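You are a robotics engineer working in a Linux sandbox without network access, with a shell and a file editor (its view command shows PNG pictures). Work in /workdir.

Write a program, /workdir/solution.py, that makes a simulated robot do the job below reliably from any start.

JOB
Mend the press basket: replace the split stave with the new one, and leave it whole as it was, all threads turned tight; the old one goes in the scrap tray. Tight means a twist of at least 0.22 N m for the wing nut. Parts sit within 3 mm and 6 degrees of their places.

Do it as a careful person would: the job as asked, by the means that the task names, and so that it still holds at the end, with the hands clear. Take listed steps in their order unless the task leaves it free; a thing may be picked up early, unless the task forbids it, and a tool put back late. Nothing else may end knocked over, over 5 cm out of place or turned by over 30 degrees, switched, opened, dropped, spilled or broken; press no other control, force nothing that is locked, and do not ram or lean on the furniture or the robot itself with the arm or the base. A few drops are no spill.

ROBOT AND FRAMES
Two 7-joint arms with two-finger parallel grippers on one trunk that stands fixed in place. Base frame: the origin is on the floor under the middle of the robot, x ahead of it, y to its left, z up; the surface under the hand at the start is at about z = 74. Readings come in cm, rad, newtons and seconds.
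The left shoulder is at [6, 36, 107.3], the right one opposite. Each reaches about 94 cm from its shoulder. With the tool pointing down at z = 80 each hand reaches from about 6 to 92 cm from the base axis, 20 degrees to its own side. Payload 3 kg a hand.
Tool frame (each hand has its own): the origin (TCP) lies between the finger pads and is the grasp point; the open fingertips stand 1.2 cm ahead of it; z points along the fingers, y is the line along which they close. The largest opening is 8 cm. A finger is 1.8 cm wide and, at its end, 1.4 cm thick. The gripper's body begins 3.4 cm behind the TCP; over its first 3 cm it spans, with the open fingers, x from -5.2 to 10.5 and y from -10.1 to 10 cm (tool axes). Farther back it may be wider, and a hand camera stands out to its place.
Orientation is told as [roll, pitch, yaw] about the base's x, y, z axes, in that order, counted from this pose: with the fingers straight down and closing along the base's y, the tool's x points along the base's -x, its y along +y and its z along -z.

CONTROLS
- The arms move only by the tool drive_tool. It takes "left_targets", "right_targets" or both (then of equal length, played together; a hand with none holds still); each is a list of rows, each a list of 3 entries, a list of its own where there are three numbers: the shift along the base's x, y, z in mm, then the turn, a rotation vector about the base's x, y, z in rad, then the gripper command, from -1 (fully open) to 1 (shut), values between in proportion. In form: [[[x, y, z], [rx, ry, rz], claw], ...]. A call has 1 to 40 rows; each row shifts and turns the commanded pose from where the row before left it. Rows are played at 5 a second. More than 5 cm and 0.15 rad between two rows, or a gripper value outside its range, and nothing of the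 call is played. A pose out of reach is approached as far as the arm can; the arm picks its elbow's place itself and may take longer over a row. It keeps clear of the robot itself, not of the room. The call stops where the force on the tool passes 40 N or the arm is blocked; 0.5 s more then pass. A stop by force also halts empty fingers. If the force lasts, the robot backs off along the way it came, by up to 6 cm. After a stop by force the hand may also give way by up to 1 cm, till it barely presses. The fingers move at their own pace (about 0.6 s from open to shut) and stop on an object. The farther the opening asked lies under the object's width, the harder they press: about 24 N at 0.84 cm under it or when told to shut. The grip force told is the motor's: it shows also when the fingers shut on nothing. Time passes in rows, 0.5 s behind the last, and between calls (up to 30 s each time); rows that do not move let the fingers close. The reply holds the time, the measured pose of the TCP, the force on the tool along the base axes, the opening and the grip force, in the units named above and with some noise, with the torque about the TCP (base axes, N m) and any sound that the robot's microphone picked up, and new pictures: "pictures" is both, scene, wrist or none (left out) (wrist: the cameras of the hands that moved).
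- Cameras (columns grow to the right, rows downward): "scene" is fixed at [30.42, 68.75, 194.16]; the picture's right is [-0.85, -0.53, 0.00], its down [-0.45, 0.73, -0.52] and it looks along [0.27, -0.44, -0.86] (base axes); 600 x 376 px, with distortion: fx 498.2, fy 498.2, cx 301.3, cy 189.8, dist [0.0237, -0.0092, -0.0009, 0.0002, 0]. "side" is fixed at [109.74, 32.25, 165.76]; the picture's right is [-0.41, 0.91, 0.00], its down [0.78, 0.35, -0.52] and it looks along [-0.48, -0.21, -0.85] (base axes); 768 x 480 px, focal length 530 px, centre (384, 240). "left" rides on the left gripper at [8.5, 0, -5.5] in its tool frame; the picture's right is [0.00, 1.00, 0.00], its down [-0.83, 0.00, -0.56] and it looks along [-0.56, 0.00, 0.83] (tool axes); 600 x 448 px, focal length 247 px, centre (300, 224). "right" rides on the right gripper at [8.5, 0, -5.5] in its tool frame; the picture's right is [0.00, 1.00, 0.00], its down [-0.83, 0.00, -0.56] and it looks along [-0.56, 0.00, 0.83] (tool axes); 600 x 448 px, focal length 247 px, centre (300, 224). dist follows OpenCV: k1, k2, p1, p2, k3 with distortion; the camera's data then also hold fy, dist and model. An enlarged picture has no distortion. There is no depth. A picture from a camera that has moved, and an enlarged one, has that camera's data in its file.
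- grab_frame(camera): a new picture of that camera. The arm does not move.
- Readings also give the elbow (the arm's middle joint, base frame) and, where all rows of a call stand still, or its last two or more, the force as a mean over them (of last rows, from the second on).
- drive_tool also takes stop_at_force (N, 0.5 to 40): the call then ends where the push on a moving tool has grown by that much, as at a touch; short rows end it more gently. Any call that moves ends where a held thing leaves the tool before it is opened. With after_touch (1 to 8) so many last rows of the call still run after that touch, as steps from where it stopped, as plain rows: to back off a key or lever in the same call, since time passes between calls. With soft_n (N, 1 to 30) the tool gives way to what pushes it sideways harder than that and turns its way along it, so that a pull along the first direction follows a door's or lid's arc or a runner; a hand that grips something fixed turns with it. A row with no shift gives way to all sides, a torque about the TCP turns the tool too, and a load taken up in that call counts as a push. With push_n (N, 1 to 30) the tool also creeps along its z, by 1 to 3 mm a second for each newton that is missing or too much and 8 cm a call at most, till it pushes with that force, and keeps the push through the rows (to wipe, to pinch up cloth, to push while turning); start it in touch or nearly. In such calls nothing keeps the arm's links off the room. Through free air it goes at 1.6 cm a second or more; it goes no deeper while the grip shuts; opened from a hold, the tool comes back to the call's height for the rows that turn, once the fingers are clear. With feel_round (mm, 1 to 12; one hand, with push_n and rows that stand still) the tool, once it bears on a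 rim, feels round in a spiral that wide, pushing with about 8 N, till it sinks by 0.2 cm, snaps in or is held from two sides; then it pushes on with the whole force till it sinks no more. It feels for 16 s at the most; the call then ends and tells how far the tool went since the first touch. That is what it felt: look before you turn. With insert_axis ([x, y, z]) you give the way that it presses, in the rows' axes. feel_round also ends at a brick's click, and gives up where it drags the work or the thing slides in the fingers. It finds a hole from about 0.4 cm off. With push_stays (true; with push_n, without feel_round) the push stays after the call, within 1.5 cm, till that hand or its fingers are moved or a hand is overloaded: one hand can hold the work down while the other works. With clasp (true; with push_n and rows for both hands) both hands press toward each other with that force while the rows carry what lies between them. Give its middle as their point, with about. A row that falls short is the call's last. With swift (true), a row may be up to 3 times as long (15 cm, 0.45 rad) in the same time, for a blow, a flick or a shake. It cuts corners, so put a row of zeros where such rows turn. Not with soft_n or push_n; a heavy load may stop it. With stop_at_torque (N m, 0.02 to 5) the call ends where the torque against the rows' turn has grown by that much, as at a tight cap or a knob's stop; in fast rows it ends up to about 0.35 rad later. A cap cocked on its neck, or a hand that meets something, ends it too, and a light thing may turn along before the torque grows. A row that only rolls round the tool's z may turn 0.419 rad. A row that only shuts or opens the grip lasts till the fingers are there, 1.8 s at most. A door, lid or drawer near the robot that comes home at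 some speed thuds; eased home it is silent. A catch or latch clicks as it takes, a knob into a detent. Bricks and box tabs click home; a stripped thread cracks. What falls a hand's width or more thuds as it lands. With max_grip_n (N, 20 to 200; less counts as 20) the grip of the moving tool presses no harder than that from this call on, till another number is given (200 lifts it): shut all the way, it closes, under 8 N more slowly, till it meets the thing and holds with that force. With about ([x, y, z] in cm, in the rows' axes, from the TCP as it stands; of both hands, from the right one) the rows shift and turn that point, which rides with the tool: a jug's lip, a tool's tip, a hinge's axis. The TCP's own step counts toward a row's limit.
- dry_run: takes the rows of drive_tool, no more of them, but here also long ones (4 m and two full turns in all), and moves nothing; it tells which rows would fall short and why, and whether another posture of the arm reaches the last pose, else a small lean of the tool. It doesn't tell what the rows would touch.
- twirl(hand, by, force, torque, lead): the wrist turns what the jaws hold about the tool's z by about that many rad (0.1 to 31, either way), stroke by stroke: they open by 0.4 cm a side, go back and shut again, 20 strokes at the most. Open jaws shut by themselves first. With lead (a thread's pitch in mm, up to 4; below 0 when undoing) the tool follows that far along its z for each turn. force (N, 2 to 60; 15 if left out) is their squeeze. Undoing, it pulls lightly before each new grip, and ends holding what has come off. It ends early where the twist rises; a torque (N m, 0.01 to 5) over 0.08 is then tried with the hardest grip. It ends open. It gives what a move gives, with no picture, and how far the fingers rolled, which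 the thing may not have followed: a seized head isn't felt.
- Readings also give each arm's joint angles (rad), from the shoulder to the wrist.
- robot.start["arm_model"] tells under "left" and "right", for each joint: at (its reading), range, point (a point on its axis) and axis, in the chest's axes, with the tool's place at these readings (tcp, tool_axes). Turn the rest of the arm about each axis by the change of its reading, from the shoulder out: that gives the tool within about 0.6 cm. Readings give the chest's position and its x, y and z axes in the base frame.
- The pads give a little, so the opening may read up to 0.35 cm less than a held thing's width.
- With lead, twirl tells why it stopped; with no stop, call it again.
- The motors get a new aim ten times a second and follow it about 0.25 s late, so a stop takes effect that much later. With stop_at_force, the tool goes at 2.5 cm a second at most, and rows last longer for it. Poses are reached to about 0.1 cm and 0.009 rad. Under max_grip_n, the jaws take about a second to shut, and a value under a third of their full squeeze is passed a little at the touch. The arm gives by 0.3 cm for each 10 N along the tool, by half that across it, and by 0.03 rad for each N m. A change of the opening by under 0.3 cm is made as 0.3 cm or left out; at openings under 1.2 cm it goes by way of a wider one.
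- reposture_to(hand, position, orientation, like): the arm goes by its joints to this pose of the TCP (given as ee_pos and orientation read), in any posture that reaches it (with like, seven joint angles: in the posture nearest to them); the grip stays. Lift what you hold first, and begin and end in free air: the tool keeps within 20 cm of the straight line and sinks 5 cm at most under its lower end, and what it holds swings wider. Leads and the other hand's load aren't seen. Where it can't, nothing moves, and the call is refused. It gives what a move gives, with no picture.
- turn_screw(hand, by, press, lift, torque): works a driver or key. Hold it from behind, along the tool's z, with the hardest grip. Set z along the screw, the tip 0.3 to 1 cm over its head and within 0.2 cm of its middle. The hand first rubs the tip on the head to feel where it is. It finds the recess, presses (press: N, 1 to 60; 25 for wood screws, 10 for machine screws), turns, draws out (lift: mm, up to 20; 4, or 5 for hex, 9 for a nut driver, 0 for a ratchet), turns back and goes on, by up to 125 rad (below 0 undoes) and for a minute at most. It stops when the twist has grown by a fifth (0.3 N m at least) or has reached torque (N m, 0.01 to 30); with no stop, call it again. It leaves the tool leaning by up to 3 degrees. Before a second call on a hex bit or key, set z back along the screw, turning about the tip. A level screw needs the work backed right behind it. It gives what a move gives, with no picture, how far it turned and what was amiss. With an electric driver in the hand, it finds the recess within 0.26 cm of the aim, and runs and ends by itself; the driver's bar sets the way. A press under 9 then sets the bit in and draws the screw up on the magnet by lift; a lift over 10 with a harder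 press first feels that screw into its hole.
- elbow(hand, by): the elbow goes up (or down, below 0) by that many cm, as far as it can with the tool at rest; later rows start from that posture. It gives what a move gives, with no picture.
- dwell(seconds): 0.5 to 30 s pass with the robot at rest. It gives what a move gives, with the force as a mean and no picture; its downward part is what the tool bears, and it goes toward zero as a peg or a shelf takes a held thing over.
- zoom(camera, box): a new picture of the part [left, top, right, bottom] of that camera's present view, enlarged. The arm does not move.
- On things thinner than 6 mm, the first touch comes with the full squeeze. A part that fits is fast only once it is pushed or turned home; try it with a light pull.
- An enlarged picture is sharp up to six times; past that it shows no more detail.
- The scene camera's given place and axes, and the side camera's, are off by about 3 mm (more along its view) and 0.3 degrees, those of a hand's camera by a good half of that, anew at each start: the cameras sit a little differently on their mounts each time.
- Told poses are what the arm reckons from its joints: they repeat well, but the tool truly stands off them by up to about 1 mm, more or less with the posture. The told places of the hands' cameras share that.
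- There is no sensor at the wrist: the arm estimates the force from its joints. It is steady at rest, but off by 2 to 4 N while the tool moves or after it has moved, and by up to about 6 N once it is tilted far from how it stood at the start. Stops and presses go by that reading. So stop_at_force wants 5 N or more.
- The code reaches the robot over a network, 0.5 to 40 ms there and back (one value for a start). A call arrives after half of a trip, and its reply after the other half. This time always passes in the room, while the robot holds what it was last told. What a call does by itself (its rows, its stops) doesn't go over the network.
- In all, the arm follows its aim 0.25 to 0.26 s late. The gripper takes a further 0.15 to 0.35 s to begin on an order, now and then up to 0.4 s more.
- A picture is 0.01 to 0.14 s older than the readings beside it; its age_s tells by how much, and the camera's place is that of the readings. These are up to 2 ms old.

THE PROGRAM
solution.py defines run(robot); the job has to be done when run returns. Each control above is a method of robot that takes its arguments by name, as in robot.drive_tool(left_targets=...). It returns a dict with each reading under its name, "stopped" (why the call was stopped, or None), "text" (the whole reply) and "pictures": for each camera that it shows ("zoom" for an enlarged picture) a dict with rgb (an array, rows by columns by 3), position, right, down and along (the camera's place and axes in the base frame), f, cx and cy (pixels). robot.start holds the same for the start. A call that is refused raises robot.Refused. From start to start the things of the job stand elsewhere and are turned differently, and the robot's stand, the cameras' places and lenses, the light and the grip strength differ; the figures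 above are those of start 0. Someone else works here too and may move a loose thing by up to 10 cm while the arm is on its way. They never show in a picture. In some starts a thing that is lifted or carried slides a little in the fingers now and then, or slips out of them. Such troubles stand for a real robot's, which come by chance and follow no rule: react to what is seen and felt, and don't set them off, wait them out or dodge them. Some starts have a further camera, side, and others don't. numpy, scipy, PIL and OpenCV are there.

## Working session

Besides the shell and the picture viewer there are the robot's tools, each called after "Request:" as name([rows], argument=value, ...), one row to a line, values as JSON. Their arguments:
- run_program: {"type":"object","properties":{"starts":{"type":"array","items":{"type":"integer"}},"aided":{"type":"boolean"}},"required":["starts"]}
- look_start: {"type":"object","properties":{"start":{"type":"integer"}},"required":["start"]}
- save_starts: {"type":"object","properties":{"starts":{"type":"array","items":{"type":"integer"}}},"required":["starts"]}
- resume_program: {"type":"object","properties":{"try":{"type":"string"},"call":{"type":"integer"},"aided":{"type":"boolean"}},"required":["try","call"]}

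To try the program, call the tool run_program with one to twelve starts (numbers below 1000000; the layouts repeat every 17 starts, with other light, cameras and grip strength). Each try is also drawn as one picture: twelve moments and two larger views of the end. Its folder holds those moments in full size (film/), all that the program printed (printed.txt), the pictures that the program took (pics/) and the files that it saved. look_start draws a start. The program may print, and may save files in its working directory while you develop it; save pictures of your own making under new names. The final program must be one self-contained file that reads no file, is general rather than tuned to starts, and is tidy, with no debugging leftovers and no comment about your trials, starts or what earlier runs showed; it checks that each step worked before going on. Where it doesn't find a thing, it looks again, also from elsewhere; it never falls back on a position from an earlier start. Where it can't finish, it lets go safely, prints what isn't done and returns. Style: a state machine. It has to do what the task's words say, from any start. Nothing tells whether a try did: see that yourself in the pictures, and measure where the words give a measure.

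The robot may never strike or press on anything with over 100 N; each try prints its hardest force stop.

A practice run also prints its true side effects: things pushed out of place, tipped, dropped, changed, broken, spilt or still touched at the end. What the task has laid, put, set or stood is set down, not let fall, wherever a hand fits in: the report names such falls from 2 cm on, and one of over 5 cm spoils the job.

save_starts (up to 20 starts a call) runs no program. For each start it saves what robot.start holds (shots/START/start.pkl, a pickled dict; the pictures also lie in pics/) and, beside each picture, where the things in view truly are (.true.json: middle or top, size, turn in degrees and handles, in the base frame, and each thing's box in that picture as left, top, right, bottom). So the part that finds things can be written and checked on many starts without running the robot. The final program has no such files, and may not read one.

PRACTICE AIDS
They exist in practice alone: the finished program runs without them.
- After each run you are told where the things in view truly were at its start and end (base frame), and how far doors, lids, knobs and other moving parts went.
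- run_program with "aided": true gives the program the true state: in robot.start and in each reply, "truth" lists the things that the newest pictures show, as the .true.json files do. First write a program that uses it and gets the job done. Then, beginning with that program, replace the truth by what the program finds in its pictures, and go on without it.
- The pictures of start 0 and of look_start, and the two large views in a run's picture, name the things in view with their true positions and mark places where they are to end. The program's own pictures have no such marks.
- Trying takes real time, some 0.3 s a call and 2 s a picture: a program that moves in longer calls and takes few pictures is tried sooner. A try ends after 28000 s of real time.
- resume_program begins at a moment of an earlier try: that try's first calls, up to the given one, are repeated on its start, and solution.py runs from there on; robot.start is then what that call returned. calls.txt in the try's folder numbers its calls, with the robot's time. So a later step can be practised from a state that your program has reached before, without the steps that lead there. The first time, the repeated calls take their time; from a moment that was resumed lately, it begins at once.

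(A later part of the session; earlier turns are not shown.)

View /workdir/dev/t.png

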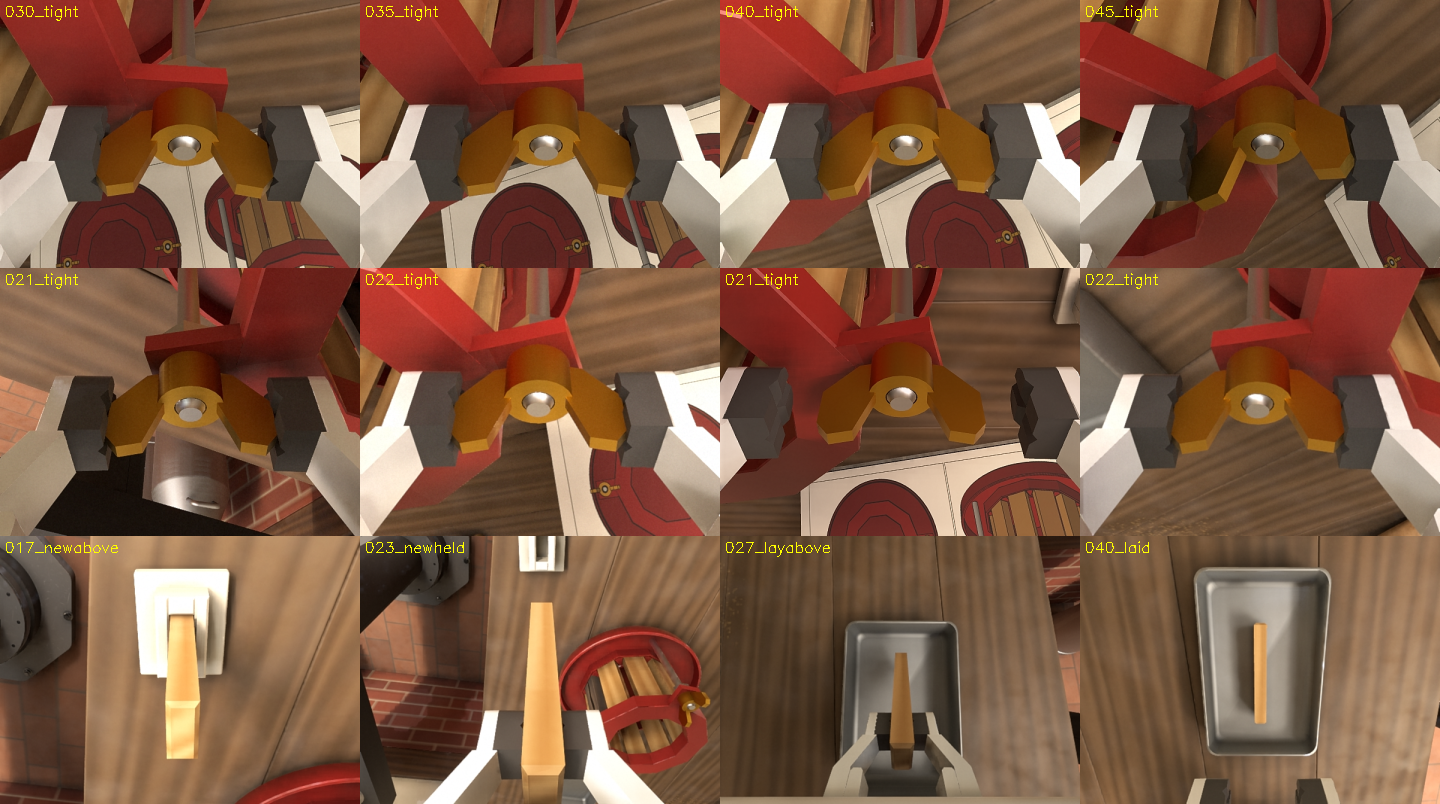

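```bash
cd /workdir; ls; wc -l src/* dev/*; cat src/10_geometry.py src/20_shapes.py
```

```text
dev
pics
runs
shots
solution.py
src
start0
     80 src/10_geometry.py
     85 src/20_shapes.py
     52 src/35_view.py
    106 src/40_fit.py
    133 src/50_arm.py
     69 dev/base.py
     27 dev/d1.py
     24 dev/devlog.py
     47 dev/dims.py
     20 dev/e1.py
     20 dev/e2.py
     30 dev/e3.py
     18 dev/e4.py
     14 dev/e5.py
     46 dev/e6.py
     66 dev/e7.py
   9349 dev/m1.png
   8055 dev/m2.png
     11 dev/mont.py
      7 dev/pick.py
      9 dev/ptile.py
     30 dev/rect.py
     13 dev/summ.py
   5866 dev/t.png
  11639 dev/t2.png
     10 dev/tile.py
  35826 total
import math
from collections import namedtuple

import cv2
import numpy as np
from scipy import ndimage
from scipy.spatial import ConvexHull
from scipy.spatial.transform import Rotation

# --------------------------------------------------------------------------------------
# Poses (cm, rad)
# --------------------------------------------------------------------------------------
PI = math.pi
X, Y, Z = np.eye(3)
TOOL_DOWN = np.diag([-1.0, 1.0, -1.0])


def turn(vector):
    return Rotation.from_rotvec(np.asarray(vector, float)).as_matrix()


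def turn_vector(matrix):
    return Rotation.from_matrix(matrix).as_rotvec()


def wrap(angle, period=2 * PI):
    return (angle + period / 2) % period - period / 2


def flat(angle):
    return np.array([math.cos(angle), math.sin(angle), 0.0])


def bearing(vector):
    return math.atan2(vector[1], vector[0])


def length(vector):
    return float(np.linalg.norm(vector))


def pointing(yaw, pitch=0.0):
    """Tool axes with the fingers down; a positive pitch swings the camera to look down."""
    return turn(yaw * Z) @ turn(pitch * Y) @ TOOL_DOWN


class Pose:
    def __init__(self, p=(0, 0, 0), R=None):
        self.p = np.array(p, float)
        self.R = np.eye(3) if R is None else np.array(R, float)

    def __mul__(self, other):
        return Pose(self(other.p), self.R @ other.R)

    def __call__(self, points):
        return np.asarray(points, float) @ self.R.T + self.p

    def inverse(self):
        return Pose(-self.R.T @ self.p, self.R.T)

    def shifted(self, shift):
        return Pose(self.p + shift, self.R)

    def nudged(self, step):
        """Shifted along and turned about its own axes."""
        return self * Pose(step[:3], turn(step[3:]))

    @property
    def yaw(self):
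        return bearing(self.R[:, 0])

    @property
    def tilt(self):
        return math.acos(float(np.clip(self.R[2, 2], -1, 1)))


def upright(p, yaw):
    return Pose(p, turn(yaw * Z))


# --------------------------------------------------------------------------------------
# Shapes: unions of convex solids, with points sampled along their edges
# --------------------------------------------------------------------------------------
Edges = namedtuple("Edges", "point along face_a face_b sharp")


class Shape:
    def __init__(self, solids, spacing, colour=None, marks=()):
        """marks: (closed outline, normal) pairs, further edges that lie on a face."""
        self.solids = [np.asarray(s, float) for s in solids]
        self.colour = colour
        hulls = [ConvexHull(s) for s in self.solids]
        self.planes = [np.unique(h.equations.round(6), axis=0) for h in hulls]
        rows = []
        for solid, hull in zip(self.solids, hulls):
            for i, (corners, others) in enumerate(zip(hull.simplices, hull.neighbors)):
                for k, j in enumerate(others):
                    a, b = hull.equations[i, :3], hull.equations[j, :3]
                    if j > i and a @ b < 0.9999:
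                        rows += self.sample(*solid[np.delete(corners, k)], a, b, a @ b < 0.9, spacing)
        edges = Edges(*map(np.array, zip(*rows))) if rows else None
        rows = [r for r, real in zip(rows, self.exposed(edges)) if real] if rows else []
        for outline, normal in marks:
            for start, end in zip(outline, np.roll(outline, -1, 0)):
                rows += self.sample(start, end, normal, normal, True, spacing)
        self.edges = Edges(*map(np.array, zip(*rows)))

    @staticmethod
    def sample(start, end, face_a, face_b, sharp, spacing):
        span = end - start
        count = max(1, round(length(span) / spacing))
        return [(start + span * (i + 0.5) / count, span / length(span), face_a, face_b, sharp)
                for i in range(count)]

    def contains(self, points):
        return np.any([(points @ p[:, :3].T + p[:, 3]).max(-1) < 1e-4 for p in self.planes], 0)

    def exposed(self, edges):
        """False for the edges that are buried, or are flat seams between two solids."""
        angles = (np.arange(48) + 0.37)[:, None, None] * PI / 24
        around = np.cos(angles) * edges.face_a + np.sin(angles) * np.cross(edges.along, edges.face_a)
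        filled = self.contains(edges.point + 0.01 * around).sum(0)
        return np.where(edges.sharp, (filled < 46) & (abs(filled - 24) > 1), filled <= 24)

    def hides(self, points, eye):
        """Which points (own frame) lie behind a solid, seen from the eye."""
        rays = eye - points
        reach = np.linalg.norm(rays, axis=1)
        rays = rays / reach[:, None]
        hidden = np.zeros(len(points), bool)
        for planes in self.planes:
            depth = points @ planes[:, :3].T + planes[:, 3] + 0.004
            rate = rays @ planes[:, :3].T
            at = -depth / np.where(abs(rate) < 1e-9, 1e-9, rate)
            enter = np.where(rate < -1e-9, at, 0).max(1)
            leave = np.where(rate >= -1e-9, at, np.inf).min(1)
            hidden |= np.minimum(leave, reach) > np.maximum(enter, 0.02)
        return hidden


def circle(radius, z, sides=32, centre=(0, 0), phase=0.0):
    angles = phase + np.arange(sides) * 2 * PI / sides
    return np.stack([centre[0] + radius * np.cos(angles), centre[1] + radius * np.sin(angles),
                     np.full(sides, float(z))], 1)


def decagon(apothem, z):
    return circle(apothem / math.cos(PI / 10), z, 10)


def rectangle(half_x, half_y, z, centre=(0, 0)):
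    return np.array([[centre[0] + a * half_x, centre[1] + b * half_y, z]
                     for a, b in ((-1, -1), (1, -1), (1, 1), (-1, 1))], float)


def block(half_x, half_y, low, high, centre=(0, 0)):
    return np.vstack([rectangle(half_x, half_y, z, centre) for z in (low, high)])


def ring(outlines):
    """The convex segments of a ring, from the outlines through its section's corners."""
    stack = np.array(outlines)
    return [np.vstack([stack[:, i - 1], stack[:, i]]) for i in range(stack.shape[1])]
```

```bash
cd /workdir; cat src/35_view.py src/40_fit.py src/50_arm.py
```

```text
# --------------------------------------------------------------------------------------
# Pictures
# --------------------------------------------------------------------------------------
def sample(image, pixels):
    grid = np.asarray(pixels - 0.5, np.float32)
    return cv2.remap(image, grid[..., 0], grid[..., 1], cv2.INTER_LINEAR, borderMode=cv2.BORDER_REPLICATE)


def ramp(value, zero, one):
    return np.clip((value - zero) / (one - zero), 0, 1).astype(np.float32)


class View:
    def __init__(self, picture, mount=np.zeros(6), balance=np.ones(3), blockers=()):
        axes = np.stack([picture["right"], picture["down"], picture["along"]], 1)
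        self.told = Pose(picture["position"], Rotation.from_matrix(axes).as_matrix())
        self.eye = self.told.nudged(mount)
        self.focal = float(picture["f"])
        self.centre = np.array([picture["cx"], picture["cy"]], float)
        self.image = cv2.GaussianBlur(picture["rgb"].astype(np.float32), (0, 0), 0.7) * np.float32(balance)
        self.size = np.array(self.image.shape[1::-1])
        self.blockers = list(blockers)
        self.maps = {}

    def project(self, points, eye=None):
        seen = (eye or self.eye).inverse()(points)
        return self.centre + self.focal * seen[..., :2] / np.maximum(seen[..., 2:], 0.5)

    def shows(self, points, eye=None, margin=0):
        pixel = self.project(points, eye)
        ahead = (eye or self.eye).inverse()(points)[..., 2] > 1
        return ahead & np.all((pixel > margin) & (pixel < self.size - margin), -1)

    def on_level(self, pixels, z):
        """Where the pixels' rays meet the level plane at z."""
        slopes = (np.asarray(pixels, float) - self.centre) / self.focal
        rays = np.concatenate([slopes, np.ones_like(slopes[..., :1])], -1) @ self.eye.R.T
        return self.eye.p + rays * (z - self.eye.p[2]) / np.minimum(rays[..., 2:], -1e-3)

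    def colour(self, name):
        """How well each pixel fits the named colour, from 0 to 1."""
        if name not in self.maps:
            r, g, b = cv2.split(self.image + 4)
            self.maps[name] = COLOURS[name](np.log(r / g), np.log(g / b), g)
        return self.maps[name]


COLOURS = {
    "red": lambda rg, gb, g: ramp(rg, 0.6, 0.85) * ramp(gb, 0.7, 0.45),
    "brass": lambda rg, gb, g: ramp(gb, 0.65, 0.95),
}

# --------------------------------------------------------------------------------------
# Fitting a shape's edges to pictures
# --------------------------------------------------------------------------------------
Fit = namedtuple("Fit", "pose support count mount")
Trace = namedtuple("Trace", "point normal target strength")
UPRIGHT = (1.0, 1.0, 0.0, 0.0, 0.0, 0.3)
FREE = (1.0, 1.0, 1.0, 0.2, 0.2, 0.3)


def visible_edges(view, eye, shape, pose, blockers):
    """Edge points of the shape that the view shows, with their normals in the picture."""
    edges = shape.edges
    local_eye = pose.inverse()(eye.p)
    sight = local_eye - edges.point
    sight /= np.linalg.norm(sight, axis=1)[:, None]
    a, b = (sight * edges.face_a).sum(1), (sight * edges.face_b).sum(1)
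    outline = a * b < 0
    index = np.flatnonzero(outline | (edges.sharp & (np.minimum(a, b) > 0.12)))
    world = pose(edges.point[index])
    index = index[view.shows(world, eye, margin=3)]
    index = index[~shape.hides(edges.point[index], local_eye)]
    for other, other_pose in blockers:
        inverse = other_pose.inverse()
        index = index[~other.hides(inverse(pose(edges.point[index])), inverse(eye.p))]
    point = edges.point[index]
    pixel = view.project(pose(point), eye)
    tangent = view.project(pose(point + 0.05 * edges.along[index]), eye) - pixel
    tangent /= np.linalg.norm(tangent, axis=1)[:, None] + 1e-9
    normal = tangent[:, ::-1] * [1, -1]
    outward = view.project(pose(point + 0.05 * (edges.face_a + edges.face_b)[index]), eye) - pixel
    normal *= np.where((normal * outward).sum(1) < 0, -1, 1)[:, None]
    return point, pixel, normal, outline[index]


def trace_edges(view, eye, shape, pose, blockers, reach):
    """For each visible edge point, the picture's best few edges within reach (px) across it."""
    point, pixel, normal, outline = visible_edges(view, eye, shape, pose, blockers)
    if len(point) < 3:
        return None
    steps = np.arange(-reach - 4, reach + 5)
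    line = pixel[:, None] + steps[None, :, None] * normal[:, None]
    tangent = normal[:, None, ::-1] * [1, -1]
    profile = np.mean([sample(view.image, line + s * tangent) for s in (-2, 0, 2)], 0)
    slope = np.linalg.norm(profile[:, 2:] - profile[:, :-2], axis=2) / (profile[:, 1:-1].mean(2) + 40)
    before, here, after = slope[:, 2:-4], slope[:, 3:-3], slope[:, 4:-2]
    strength = np.where((here >= before) & (here > after), here ** 2 / (here ** 2 + 0.08 ** 2), 0)
    if shape.colour:
        member = sample(view.colour(shape.colour), line)
        inner, outer = member[:, 1:-7], member[:, 7:-1]
        strength *= 0.1 + 0.9 * np.where(outline[:, None], inner, np.maximum(inner, outer))
    offset = steps[4:-4] + np.clip(0.5 * (before - after) / np.minimum(before - 2 * here + after, -1e-6), -0.5, 0.5)
    best = np.argsort(-strength, axis=1)[:, :4]
    target = (pixel * normal).sum(1)[:, None] + np.take_along_axis(offset, best, 1)
    return Trace(point, normal, target, np.take_along_axis(strength, best, 1))


def linearise(view, eye, pose, trace, width):
    """Misses (px), their weights, and how they change with the pose and the camera's mount."""
    seen = eye.inverse()(pose(trace.point))
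    miss = trace.target - (view.project(pose(trace.point), eye) * trace.normal).sum(1)[:, None]
    weight = trace.strength * np.exp(-0.5 * (miss / width) ** 2)
    total = weight.sum(1)
    gradient = np.column_stack([trace.normal, -(trace.normal * seen[:, :2]).sum(1) / seen[:, 2]])
    gradient *= view.focal / seen[:, 2:]
    local = gradient @ eye.R.T @ pose.R
    jacobian = np.hstack([local, np.cross(trace.point, local), -gradient, -np.cross(seen, gradient)])
    return (weight * miss).sum(1) / (total + 1e-9), total / (total + 0.15), jacobian, weight.max(1)


def fit_shape(views, shape, pose, slack=UPRIGHT, reach=0.5, blockers=(), mount_slack=(0,) * 6):
    """Moves the pose until the shape's edges lie on the pictures' edges.

    slack tells how far (cm, rad) the pose may move along and about its own axes, mount_slack the
    same for the camera on the hand; reach (cm) is how far off the edges may be at first.
    """
    slack = np.array(list(slack) + list(mount_slack), float)
    moved = np.zeros(12)
    matches = np.zeros(0)
    for share in (1.0, 0.4, 0.15):
        traces = []
        for view in views:
            eye = view.eye.nudged(moved[6:])
            pixels = int(np.clip(share * reach * view.focal / length(pose.p - eye.p), 3, 60))
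            trace = trace_edges(view, eye, shape, pose, list(blockers) + view.blockers, pixels)
            if trace:
                traces.append((view, trace, pixels))
        if not traces:
            return Fit(pose, 0.0, 0, np.zeros(6))
        for narrowing in (0.6, 0.6, 0.45, 0.33, 0.25, 0.2):
            matrix, vector = np.eye(12), -moved / np.where(slack > 0, slack, 1)
            matches = []
            for view, trace, pixels in traces:
                width = max(0.9, narrowing * pixels)
                miss, weight, jacobian, match = linearise(view, view.eye.nudged(moved[6:]), pose, trace, width)
                jacobian = jacobian * slack
                weight = weight * 0.3 / width ** 2
                matrix += jacobian.T @ (jacobian * weight[:, None])
                vector += jacobian.T @ (weight * miss)
                matches.append(match)
            step = np.linalg.solve(matrix, vector) * slack
            pose = pose.nudged(step[:6])
            moved += step
    matches = np.concatenate(matches)
    return Fit(pose, float(np.minimum(matches / 0.5, 1).mean()), len(matches), moved[6:])


# --------------------------------------------------------------------------------------
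# Arms
# --------------------------------------------------------------------------------------
class Trouble(Exception):
    """A step did not work out."""


class Blocked(Trouble):
    """The arm met something, or could not get to its pose."""


class Slipped(Trouble):
    """The held thing left the fingers."""


def twist_of(R):
    x, y, z, w = Rotation.from_matrix(R @ TOOL_DOWN).as_quat()
    return 2 * math.atan2(z, w)


class Link:
    """The robot, with its newest readings."""

    def __init__(self, robot):
        self.robot = robot
        self.readings = robot.start

    def call(self, control, **arguments):
        try:
            reply = getattr(self.robot, control)(**arguments)
        except self.robot.Refused as refusal:
            raise Blocked(f"{control} was refused: {refusal}") from refusal
        if "left_ee_pos" in reply:
            self.readings = reply
        return reply


class Arm:
    """Collects rows for one hand and plays them."""
    WRIST_HEIGHT, WRIST_OFFSET, WRIST_REACH = 20.7, 8.8, 71.9
    CAMERA = Pose((8.5, 0, -5.5), np.array([[0, -0.827, -0.562], [1, 0, 0], [0, -0.562, 0.827]]))

    def __init__(self, link, side):
        self.link, self.side = link, side
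        start = link.robot.start
        model = start["arm_model"][side]
        self.shoulder = np.array(start["chest position"]) + np.array(model["point"][1]) @ np.array(start["chest axes"])
        self.roll_middle = float(np.mean(model["range"][6]))
        self.roll_sign = -np.sign(np.dot(model["axis"][6], model["tool_axes"][2]))
        self.goal = self.pose
        self.claw = -1.0
        self.rows = []
        self.holding = False

    def read(self, name):
        return self.link.readings[f"{self.side}_{name}"]

    @property
    def pose(self):
        return Pose(self.read("ee_pos"), Rotation.from_euler("xyz", self.read("orientation")).as_matrix() @ TOOL_DOWN)

    @property
    def force(self):
        return np.array(self.read("force"), float)

    @property
    def twist(self):
        return float(self.read("torque")[2])

    @property
    def width(self):
        return float(self.read("grip_width"))

    def heading(self, point):
        return bearing(point - self.shoulder)

    def spare_reach(self, pose):
        """How many cm the arm has left when the tool is at this pose."""
        axis = pose.R[:, 2]
        span = pose.p - self.WRIST_HEIGHT * axis - self.shoulder
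        along = span @ axis
        return self.WRIST_REACH - math.hypot(along, length(span - along * axis) - self.WRIST_OFFSET)

    def wrist_turn(self, pose):
        """How far the last joint would stand from the middle of its range at this pose."""
        return wrap(self.roll_sign * (twist_of(pose.R) - self.heading(pose.p)) - self.roll_middle)

    def step(self, shift=(0, 0, 0), rotation=(0, 0, 0), pace=4.0, turn_pace=0.14):
        shift, rotation = np.array(shift, float), np.array(rotation, float)
        count = max(1, math.ceil(max(length(shift) / pace, length(rotation) / turn_pace) - 1e-9))
        self.rows += [[(10 * shift / count).tolist(), (rotation / count).tolist(), self.claw]] * count
        self.goal = Pose(self.goal.p + shift, turn(rotation) @ self.goal.R)
        return self

    def roll(self, angle, rise=0.0, turn_pace=0.41):
        """Turns about the tool's axis, anticlockwise as seen from the wrist."""
        return self.step(rise * Z, -angle * self.goal.R[:, 2], turn_pace=turn_pace)

    def rest(self, rows=1):
        for _ in range(rows):
            self.step()
        return self

    def jaws(self, width):
        self.claw = float(np.clip(1 - width / 4, -1, 1))
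        return self.rest()

    def move(self, pose, pace=4.0):
        """A straight line to the pose, turning the way round that the wrist allows."""
        start = self.goal
        swing = (self.roll_sign * (self.wrist_turn(pose) - self.wrist_turn(start))
                 + wrap(self.heading(pose.p) - self.heading(start.p)))
        lean = turn_vector(turn(-swing * Z) @ pose.R @ start.R.T)
        count = max(1, math.ceil(max(length(pose.p - start.p) / pace, math.hypot(swing, length(lean)) / 0.135)))
        for share in np.arange(1, count + 1) / count:
            R = turn(share * swing * Z) @ turn(share * lean) @ start.R
            self.step((pose.p - start.p) / count, turn_vector(R @ self.goal.R.T), 4.9, 0.149)
        return self

    def play(self, **options):
        """Plays the collected rows; tells whether a stop cut them short."""
        rows, self.rows = self.rows, []
        for first in range(0, len(rows), 40):
            reply = self.link.call("drive_tool", **{f"{self.side}_targets": rows[first:first + 40]}, **options)
            if reply["stopped"]:
                self.goal = self.pose
                return True
        return False

    def strayed(self, shift=0.3, angle=0.03):
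        return length(self.pose.p - self.goal.p) > shift or length(turn_vector(self.pose.R @ self.goal.R.T)) > angle
```

```bash
cd /workdir; cat dev/devlog.py dev/e7.py dev/pick.py dev/ptile.py dev/dims.py; ls runs
```

```text
import pickle, time
LOG=open('log.txt','w')
def log(*a): print(*a,file=LOG,flush=True)
_call=Link.call
def _logged(self,control,**k):
    r=_call(self,control,**k); self.n=getattr(self,'n',0)+1
    if 'truth' in r: self.truth=r['truth']
    if 'left_ee_pos' in r:
        hs=[h for h in('left','right') if h+'_targets' in k or k.get('hand')==h] or ['left']
        for h in hs:
            g=lambda n:r[h+'_'+n]
            extra=[l for l in r['text'].split('\n') if not l.startswith(('left_','right_','chest','time_s','stopped in'))]
            log('#%d'%self.n,h[0],'t',r['time_s'],g('ee_pos'),g('orientation'),'F',g('force'),'T',g('torque')[2],'w',g('grip_width'),'q7',g('joint angles')[6],{a:b for a,b in k.items() if 'targets' not in a} or '',(r['stopped'] or '')[:110],extra or '')
    return r
Link.call=_logged
def things(r,name): return [x for x in (r['truth'] if isinstance(r,dict) else r.truth) if x['name']==name]
def tr(r,*names):
    for n in names: log('    ',n,[(t['centre'],t['yaw'],t['tilt']) for t in things(r,n)])
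def snap(a,P,k,tag,*names):
    eye=a.pose*Arm.CAMERA; s=eye.inverse()(np.array(P,float)); u,v=np.array([300,224])+247.3*s[:2]/s[2]; w,hh=600/k,448/k
    u=min(max(u,w/2),600-w/2); v=min(max(v,hh/2),448-hh/2)
    r=a.link.call('zoom',camera=a.side,box=[int(round(x)) for x in (u-w/2,v-hh/2,u+w/2,v+hh/2)]) if k>1 else a.link.call('grab_frame',camera=a.side)
    pic=dict(list(r['pictures'].values())[0]); pic.update(tag=tag,tcp=a.pose.p,R=a.pose.R,width=a.width,hand=a.side,truth=r.get('truth'))
    pickle.dump(pic,open('pic_%03d_%s.pkl'%(a.link.n,tag),'wb')); tr(r,*names)
def run(robot):
    k=Link(robot); k.truth=robot.start['truth']; L=Arm(k,'left'); R=Arm(k,'right')
    pan=things(k,'juice pan')[0]; c=np.array(pan['centre'])*[1,1,0]; yaw=math.radians(pan['yaw']+90)
    new=things(k,'new stave')[0]; tray=things(k,'basket scrap')[0]; nuts=things(k,'wing nut')
    lay=[round(x) for x in c[:2]]
    var={(70,13):'A',(44,3):'B',(65,11):'C',(68,12):'D',(79,18):'E',(72,3):'F',(74,-4):'G',(62,10):'H',(71,18):'I'}.get(tuple(lay),'-'); log('variant',var,lay)
    L.move(Pose((42,26,116),pointing(0,.1))).play(); R.move(Pose((42,-26,116),pointing(0,.1))).play()
    snap(L,c,1,'surveyL'); snap(R,c,1,'surveyR'); snap(L,c+80*Z,2.5,'surveyzoom')
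    R.move(Pose((36,-45,112),pointing(0))).play()
    h=L.heading(c)
    L.move(Pose(c+102*Z,pointing(h))).move(Pose(c+94*Z,pointing(h+0.785))).rest().play(); snap(L,c+85*Z,1.5,'cal','juice pan')
    for i in range(2):
        L.roll(-PI/2).rest().play(); snap(L,c+85*Z,1.5,'cal')
    def nut_test():
        n=np.array(max(nuts,key=lambda t:L.spare_reach(Pose(t['centre'],pointing(0))))['centre'])
        y=min([yaw,yaw+PI],key=lambda y:abs(L.wrist_turn(Pose(n,pointing(y)))))
        L.jaws(5.4).move(Pose((n[0],n[1],91),pointing(y))).rest().play(); snap(L,n,4,'nut','wing nut')
        L.step(-3.7*Z).rest().play(); snap(L,n,2.5,'nutat')
        L.jaws(0).rest(2).play()
        if var in 'AB':
            for i in range(6): L.roll(0.04).rest(2).play()
            L.roll(0.3).rest(2).play()
            if var=='B': L.step(-0.5*Z,pace=.2).rest(2).play()
            L.roll(-0.3).rest(2).play()
            for i in range(16):
                L.roll(-0.04 if i<10 else -0.08).rest(2).play()
                if i%4==3: snap(L,n,2.5,'tight','wing nut','juice pan')
        else:
            L.roll(1.2,0.024).rest(2).play()
            if var!='C': L.step(-0.4*Z,pace=.2).rest(2).play()
            if var=='E':
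                k.call('twirl',hand='left',by=2.0,force=40,torque=0.35,lead=1.25); L.goal=L.pose
            else:
                L.roll(-2.0,-0.04,turn_pace={'C':.05,'D':.39,'F':.1}[var]).play(stop_at_torque=0.3)
                L.rest(3).play()
            snap(L,n,2.5,'tight','wing nut','juice pan')
            if var!='E':
                for i in range(3): L.roll(-0.04).rest(2).play()
        L.jaws(5.6).step(12*Z).play()
    if var in 'ABCDEF': nut_test()
    else: L.step(6*Z).play()
    s=np.array(new['centre'])*[1,1,0]; sy=math.radians(new['yaw'])
    L.move(Pose(s+100*Z,pointing(L.heading(s)))).rest().play(); snap(L,s+79*Z,3,'new','new stave')
    y=min([sy,sy+PI],key=lambda y:abs(L.wrist_turn(Pose(s,pointing(y)))))
    L.jaws(3.4).move(Pose(s+90*Z,pointing(y))).rest().play(); snap(L,s+80*Z,2.5,'newabove','new stave')
    if var not in 'GHI': return
    L.step(-6.7*Z).rest().jaws(0).rest(2).play(); snap(L,s+80*Z,1.8,'newgrip','new stave')
    L.step(2.5*Z,pace=.6).rest(2).play(); snap(L,s+80*Z,1.8,'newlift','new stave')
    L.step(14*Z).rest().play(); snap(L,L.pose.p-4*Z,1.8,'newheld','new stave')
    t=np.array(tray['top']); ty=math.radians(tray['yaw']); d=flat(ty); d*=np.sign(d@(t-L.shoulder))
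    if var=='G': t=np.array([60,45,74.0]); d=flat(0.3)
    foot=t+4.5*d; y=bearing(d)+PI
    def at(lean,tilt,lift=0):
        ax=math.sin(lean)*d-math.cos(lean)*Z
        return Pose(foot+Z*(1.2*math.sin(lean)+lift)-8.5*ax,pointing(y,tilt))
    log('spare',L.spare_reach(at(.7,.7)),L.spare_reach(at(1.45,.3)),L.wrist_turn(at(.7,.7)))
    L.move(Pose((*at(.7,.7).p[:2],100),pointing(y,.7)))
    r=k.call('dry_run',left_targets=L.rows[:40]); log(r['text'][:600],{a:b for a,b in r.items() if a not in('text','truth')})
    L.play(); L.goal=L.pose; L.move(at(.7,.7,1.5)).rest().play(); snap(L,t,1,'layabove','new stave')
    L.step(-2.5*Z,pace=.25).play(stop_at_force=5)
    for a,b in ((.85,.7),(1.0,.6),(1.15,.5),(1.3,.4),(1.45,.3)):
        L.move(at(a,b),pace=.5).rest(2).play(); snap(L,t,1,'lay','new stave'); log(things(k,'basket scrap'))
    L.jaws(3).rest(2).step(15*Z).play(); snap(L,t,1.5,'laid','new stave')
    try:
        k.call('drive_tool',left_targets=[[[20,0,10],(0.4*L.goal.R[:,2]).tolist(),L.claw]]); log('roll with shift ok')
    except Blocked as e: log(e)
import json,pickle,cv2,numpy as np
def load(f):
    if f.endswith('pkl'): return pickle.load(open(f,'rb'))
    p={k:(np.array(v) if isinstance(v,list) else v) for k,v in json.load(open(f[:-4]+'.json')).items()}; p['rgb']=cv2.imread(f)[:,:,::-1].copy(); return p
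def back(p,uv,p0,n):
    d=p['along']+(uv[0]+.5-p['cx'])/p['f']*p['right']+(uv[1]+.5-p['cy'])/p['f']*p['down']
    return p['position']+d*((p0-p['position'])@n)/(d@n)
import cv2,numpy as np,sys,os,pickle
out=sys.argv[1]; n=int(sys.argv[2]); sc=float(os.environ.get('SC',1))
ims=[]
for f in sys.argv[3:]:
    im=pickle.load(open(f,'rb'))['rgb'][:,:,::-1].copy()
    im=cv2.resize(im,(int(600*sc),int(448*sc)),interpolation=cv2.INTER_AREA if sc<1 else cv2.INTER_CUBIC)
    cv2.putText(im,os.path.basename(f)[4:-4],(4,16),0,0.5,(0,255,255),1); ims.append(im)
while len(ims)%n: ims.append(ims[0]*0)
cv2.imwrite(out,np.vstack([np.hstack(ims[i:i+n]) for i in range(0,len(ims),n)]))
import sys; sys.path.insert(0,'dev')
from pick import load
for f in ('10_geometry','20_shapes','35_view','40_fit'): exec(open(f'src/{f}.py').read())
def draw(view,items,eye=None):
    im=np.clip(view.image,0,255).astype('u1')[:,:,::-1].copy()
    for shape,pose,bl in items:
        pt,px,n,o=visible_edges(view,eye or view.eye,shape,pose,list(bl)+view.blockers)
        for q,oo in zip(px,o): cv2.circle(im,(int((q[0]-.5)*16),int((q[1]-.5)*16)),14,(0,255,0) if oo else (255,255,0),-1,cv2.LINE_AA,4)
    return im
def tile(ims,n,out='dev/t.png',sc=1):
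    ims=[cv2.resize(i,None,fx=sc,fy=sc,interpolation=cv2.INTER_AREA) for i in ims]
    while len(ims)%n: ims.append(ims[0]*0)
    cv2.imwrite(out,np.vstack([np.hstack(ims[i:i+n]) for i in range(0,len(ims),n)]))
def fit_dims(build,par,free,groups,mount,spacing,colour,mslack=(.2,.2,.2,.004,.004,.004),rounds=(0.25,0.15,0.1,0.06,0.04)):
    """groups: list of [views,pose,slack,blockers]; joint GN over dims, poses and the mount (per-view offsets of 0.4 mm allowed)"""
    par=dict(par); nv=sum(len(g[0]) for g in groups); off=np.zeros((nv,3))
    for reach in rounds:
        so,mk=build(par); sh=Shape(so,spacing,colour,mk)
        def verts(p):
            so,mk=build(p); return np.vstack(list(so)+[m[0] for m in mk])
        V=verts(par); dV=[(verts({**par,k:par[k]+1e-3})-V)/1e-3 for k in free]
        N=len(free)+6+6*len(groups)+3*nv; H=np.zeros((N,N)); b=np.zeros(N); sup=[]; vi=0
        for gi,(views,pose,slack,bl) in enumerate(groups):
            for v in views:
                eye=v.told.nudged(mount).shifted(off[vi]); px=int(np.clip(reach*v.focal/length(pose.p-eye.p),3,40))
                t=trace_edges(v,eye,sh,pose,list(bl)+v.blockers,px); w0=max(1,.4*px)
                miss,w,J,m=linearise(v,eye,pose,t,w0); sup.append(round(float(np.minimum(m/.5,1).mean()),2))
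                D=np.zeros((len(miss),N))
                for i,P in enumerate(t.point):
                    e=np.argmin(np.linalg.norm(sh.edges.point-P,axis=1)); al=sh.edges.along[e]
                    s=(V-P)@al; d=np.linalg.norm(V-P-s[:,None]*al,axis=1)<1e-4
                    a=np.flatnonzero(d&(s<0)); c=np.flatnonzero(d&(s>0)); a=a[np.argmax(s[a])]; c=c[np.argmin(s[c])]; f=-s[a]/(s[c]-s[a])
                    D[i,:len(free)]=[J[i,:3]@((1-f)*x[a]+f*x[c]) for x in dV]
                k=len(free); D[:,k:k+6]=J[:,6:]; D[:,k+6+6*gi:k+12+6*gi]=J[:,:6]; o=k+6+6*len(groups)+3*vi; D[:,o:o+3]=J[:,6:9]@eye.R.T
                w=w/w0**2*.3; H+=D.T@(D*w[:,None]); b+=D.T@(w*miss); vi+=1
        s=np.array([.1]*len(free)+list(mslack)+[x for g in groups for x in g[2]]+[.02]*(3*nv))+1e-9
        cur=np.zeros(N); cur[len(free):len(free)+6]=mount*(np.array(mslack)>0); cur[-3*nv:]=off.ravel()
        d=np.linalg.solve(H+np.diag(1/s**2),b-cur/s**2); k=len(free)
        for i,n in enumerate(free): par[n]+=d[i]
        mount=mount+d[k:k+6]; off+=d[-3*nv:].reshape(-1,3)
        for gi,g in enumerate(groups): g[1]=g[1].nudged(d[k+6+6*gi:k+12+6*gi])
    print({k:round(float(v),3) for k,v in par.items()}); print('mount',mount.round(4),'support',sup,'off',abs(off).max().round(3))
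    for g in groups: print('  pose',g[1].p.round(3),round(math.degrees(g[1].yaw),2),round(math.degrees(g[1].tilt),2))
    ims=[]; vi=0; so,mk=build(par); sh=Shape(so,spacing,colour,mk)
    for g in groups:
        for v in g[0]: ims.append(draw(v,[(sh,g[1],g[3])],v.told.nudged(mount).shifted(off[vi]))); vi+=1
    return par,mount,ims,sh
002_start7
003_start7
004_start7
005_start7
006_start0
006_start1
006_start2
006_start3
007_start7
008_start0
008_start1
008_start2
008_start3
008_start4
008_start5
008_start6
008_start7
008_start8
```

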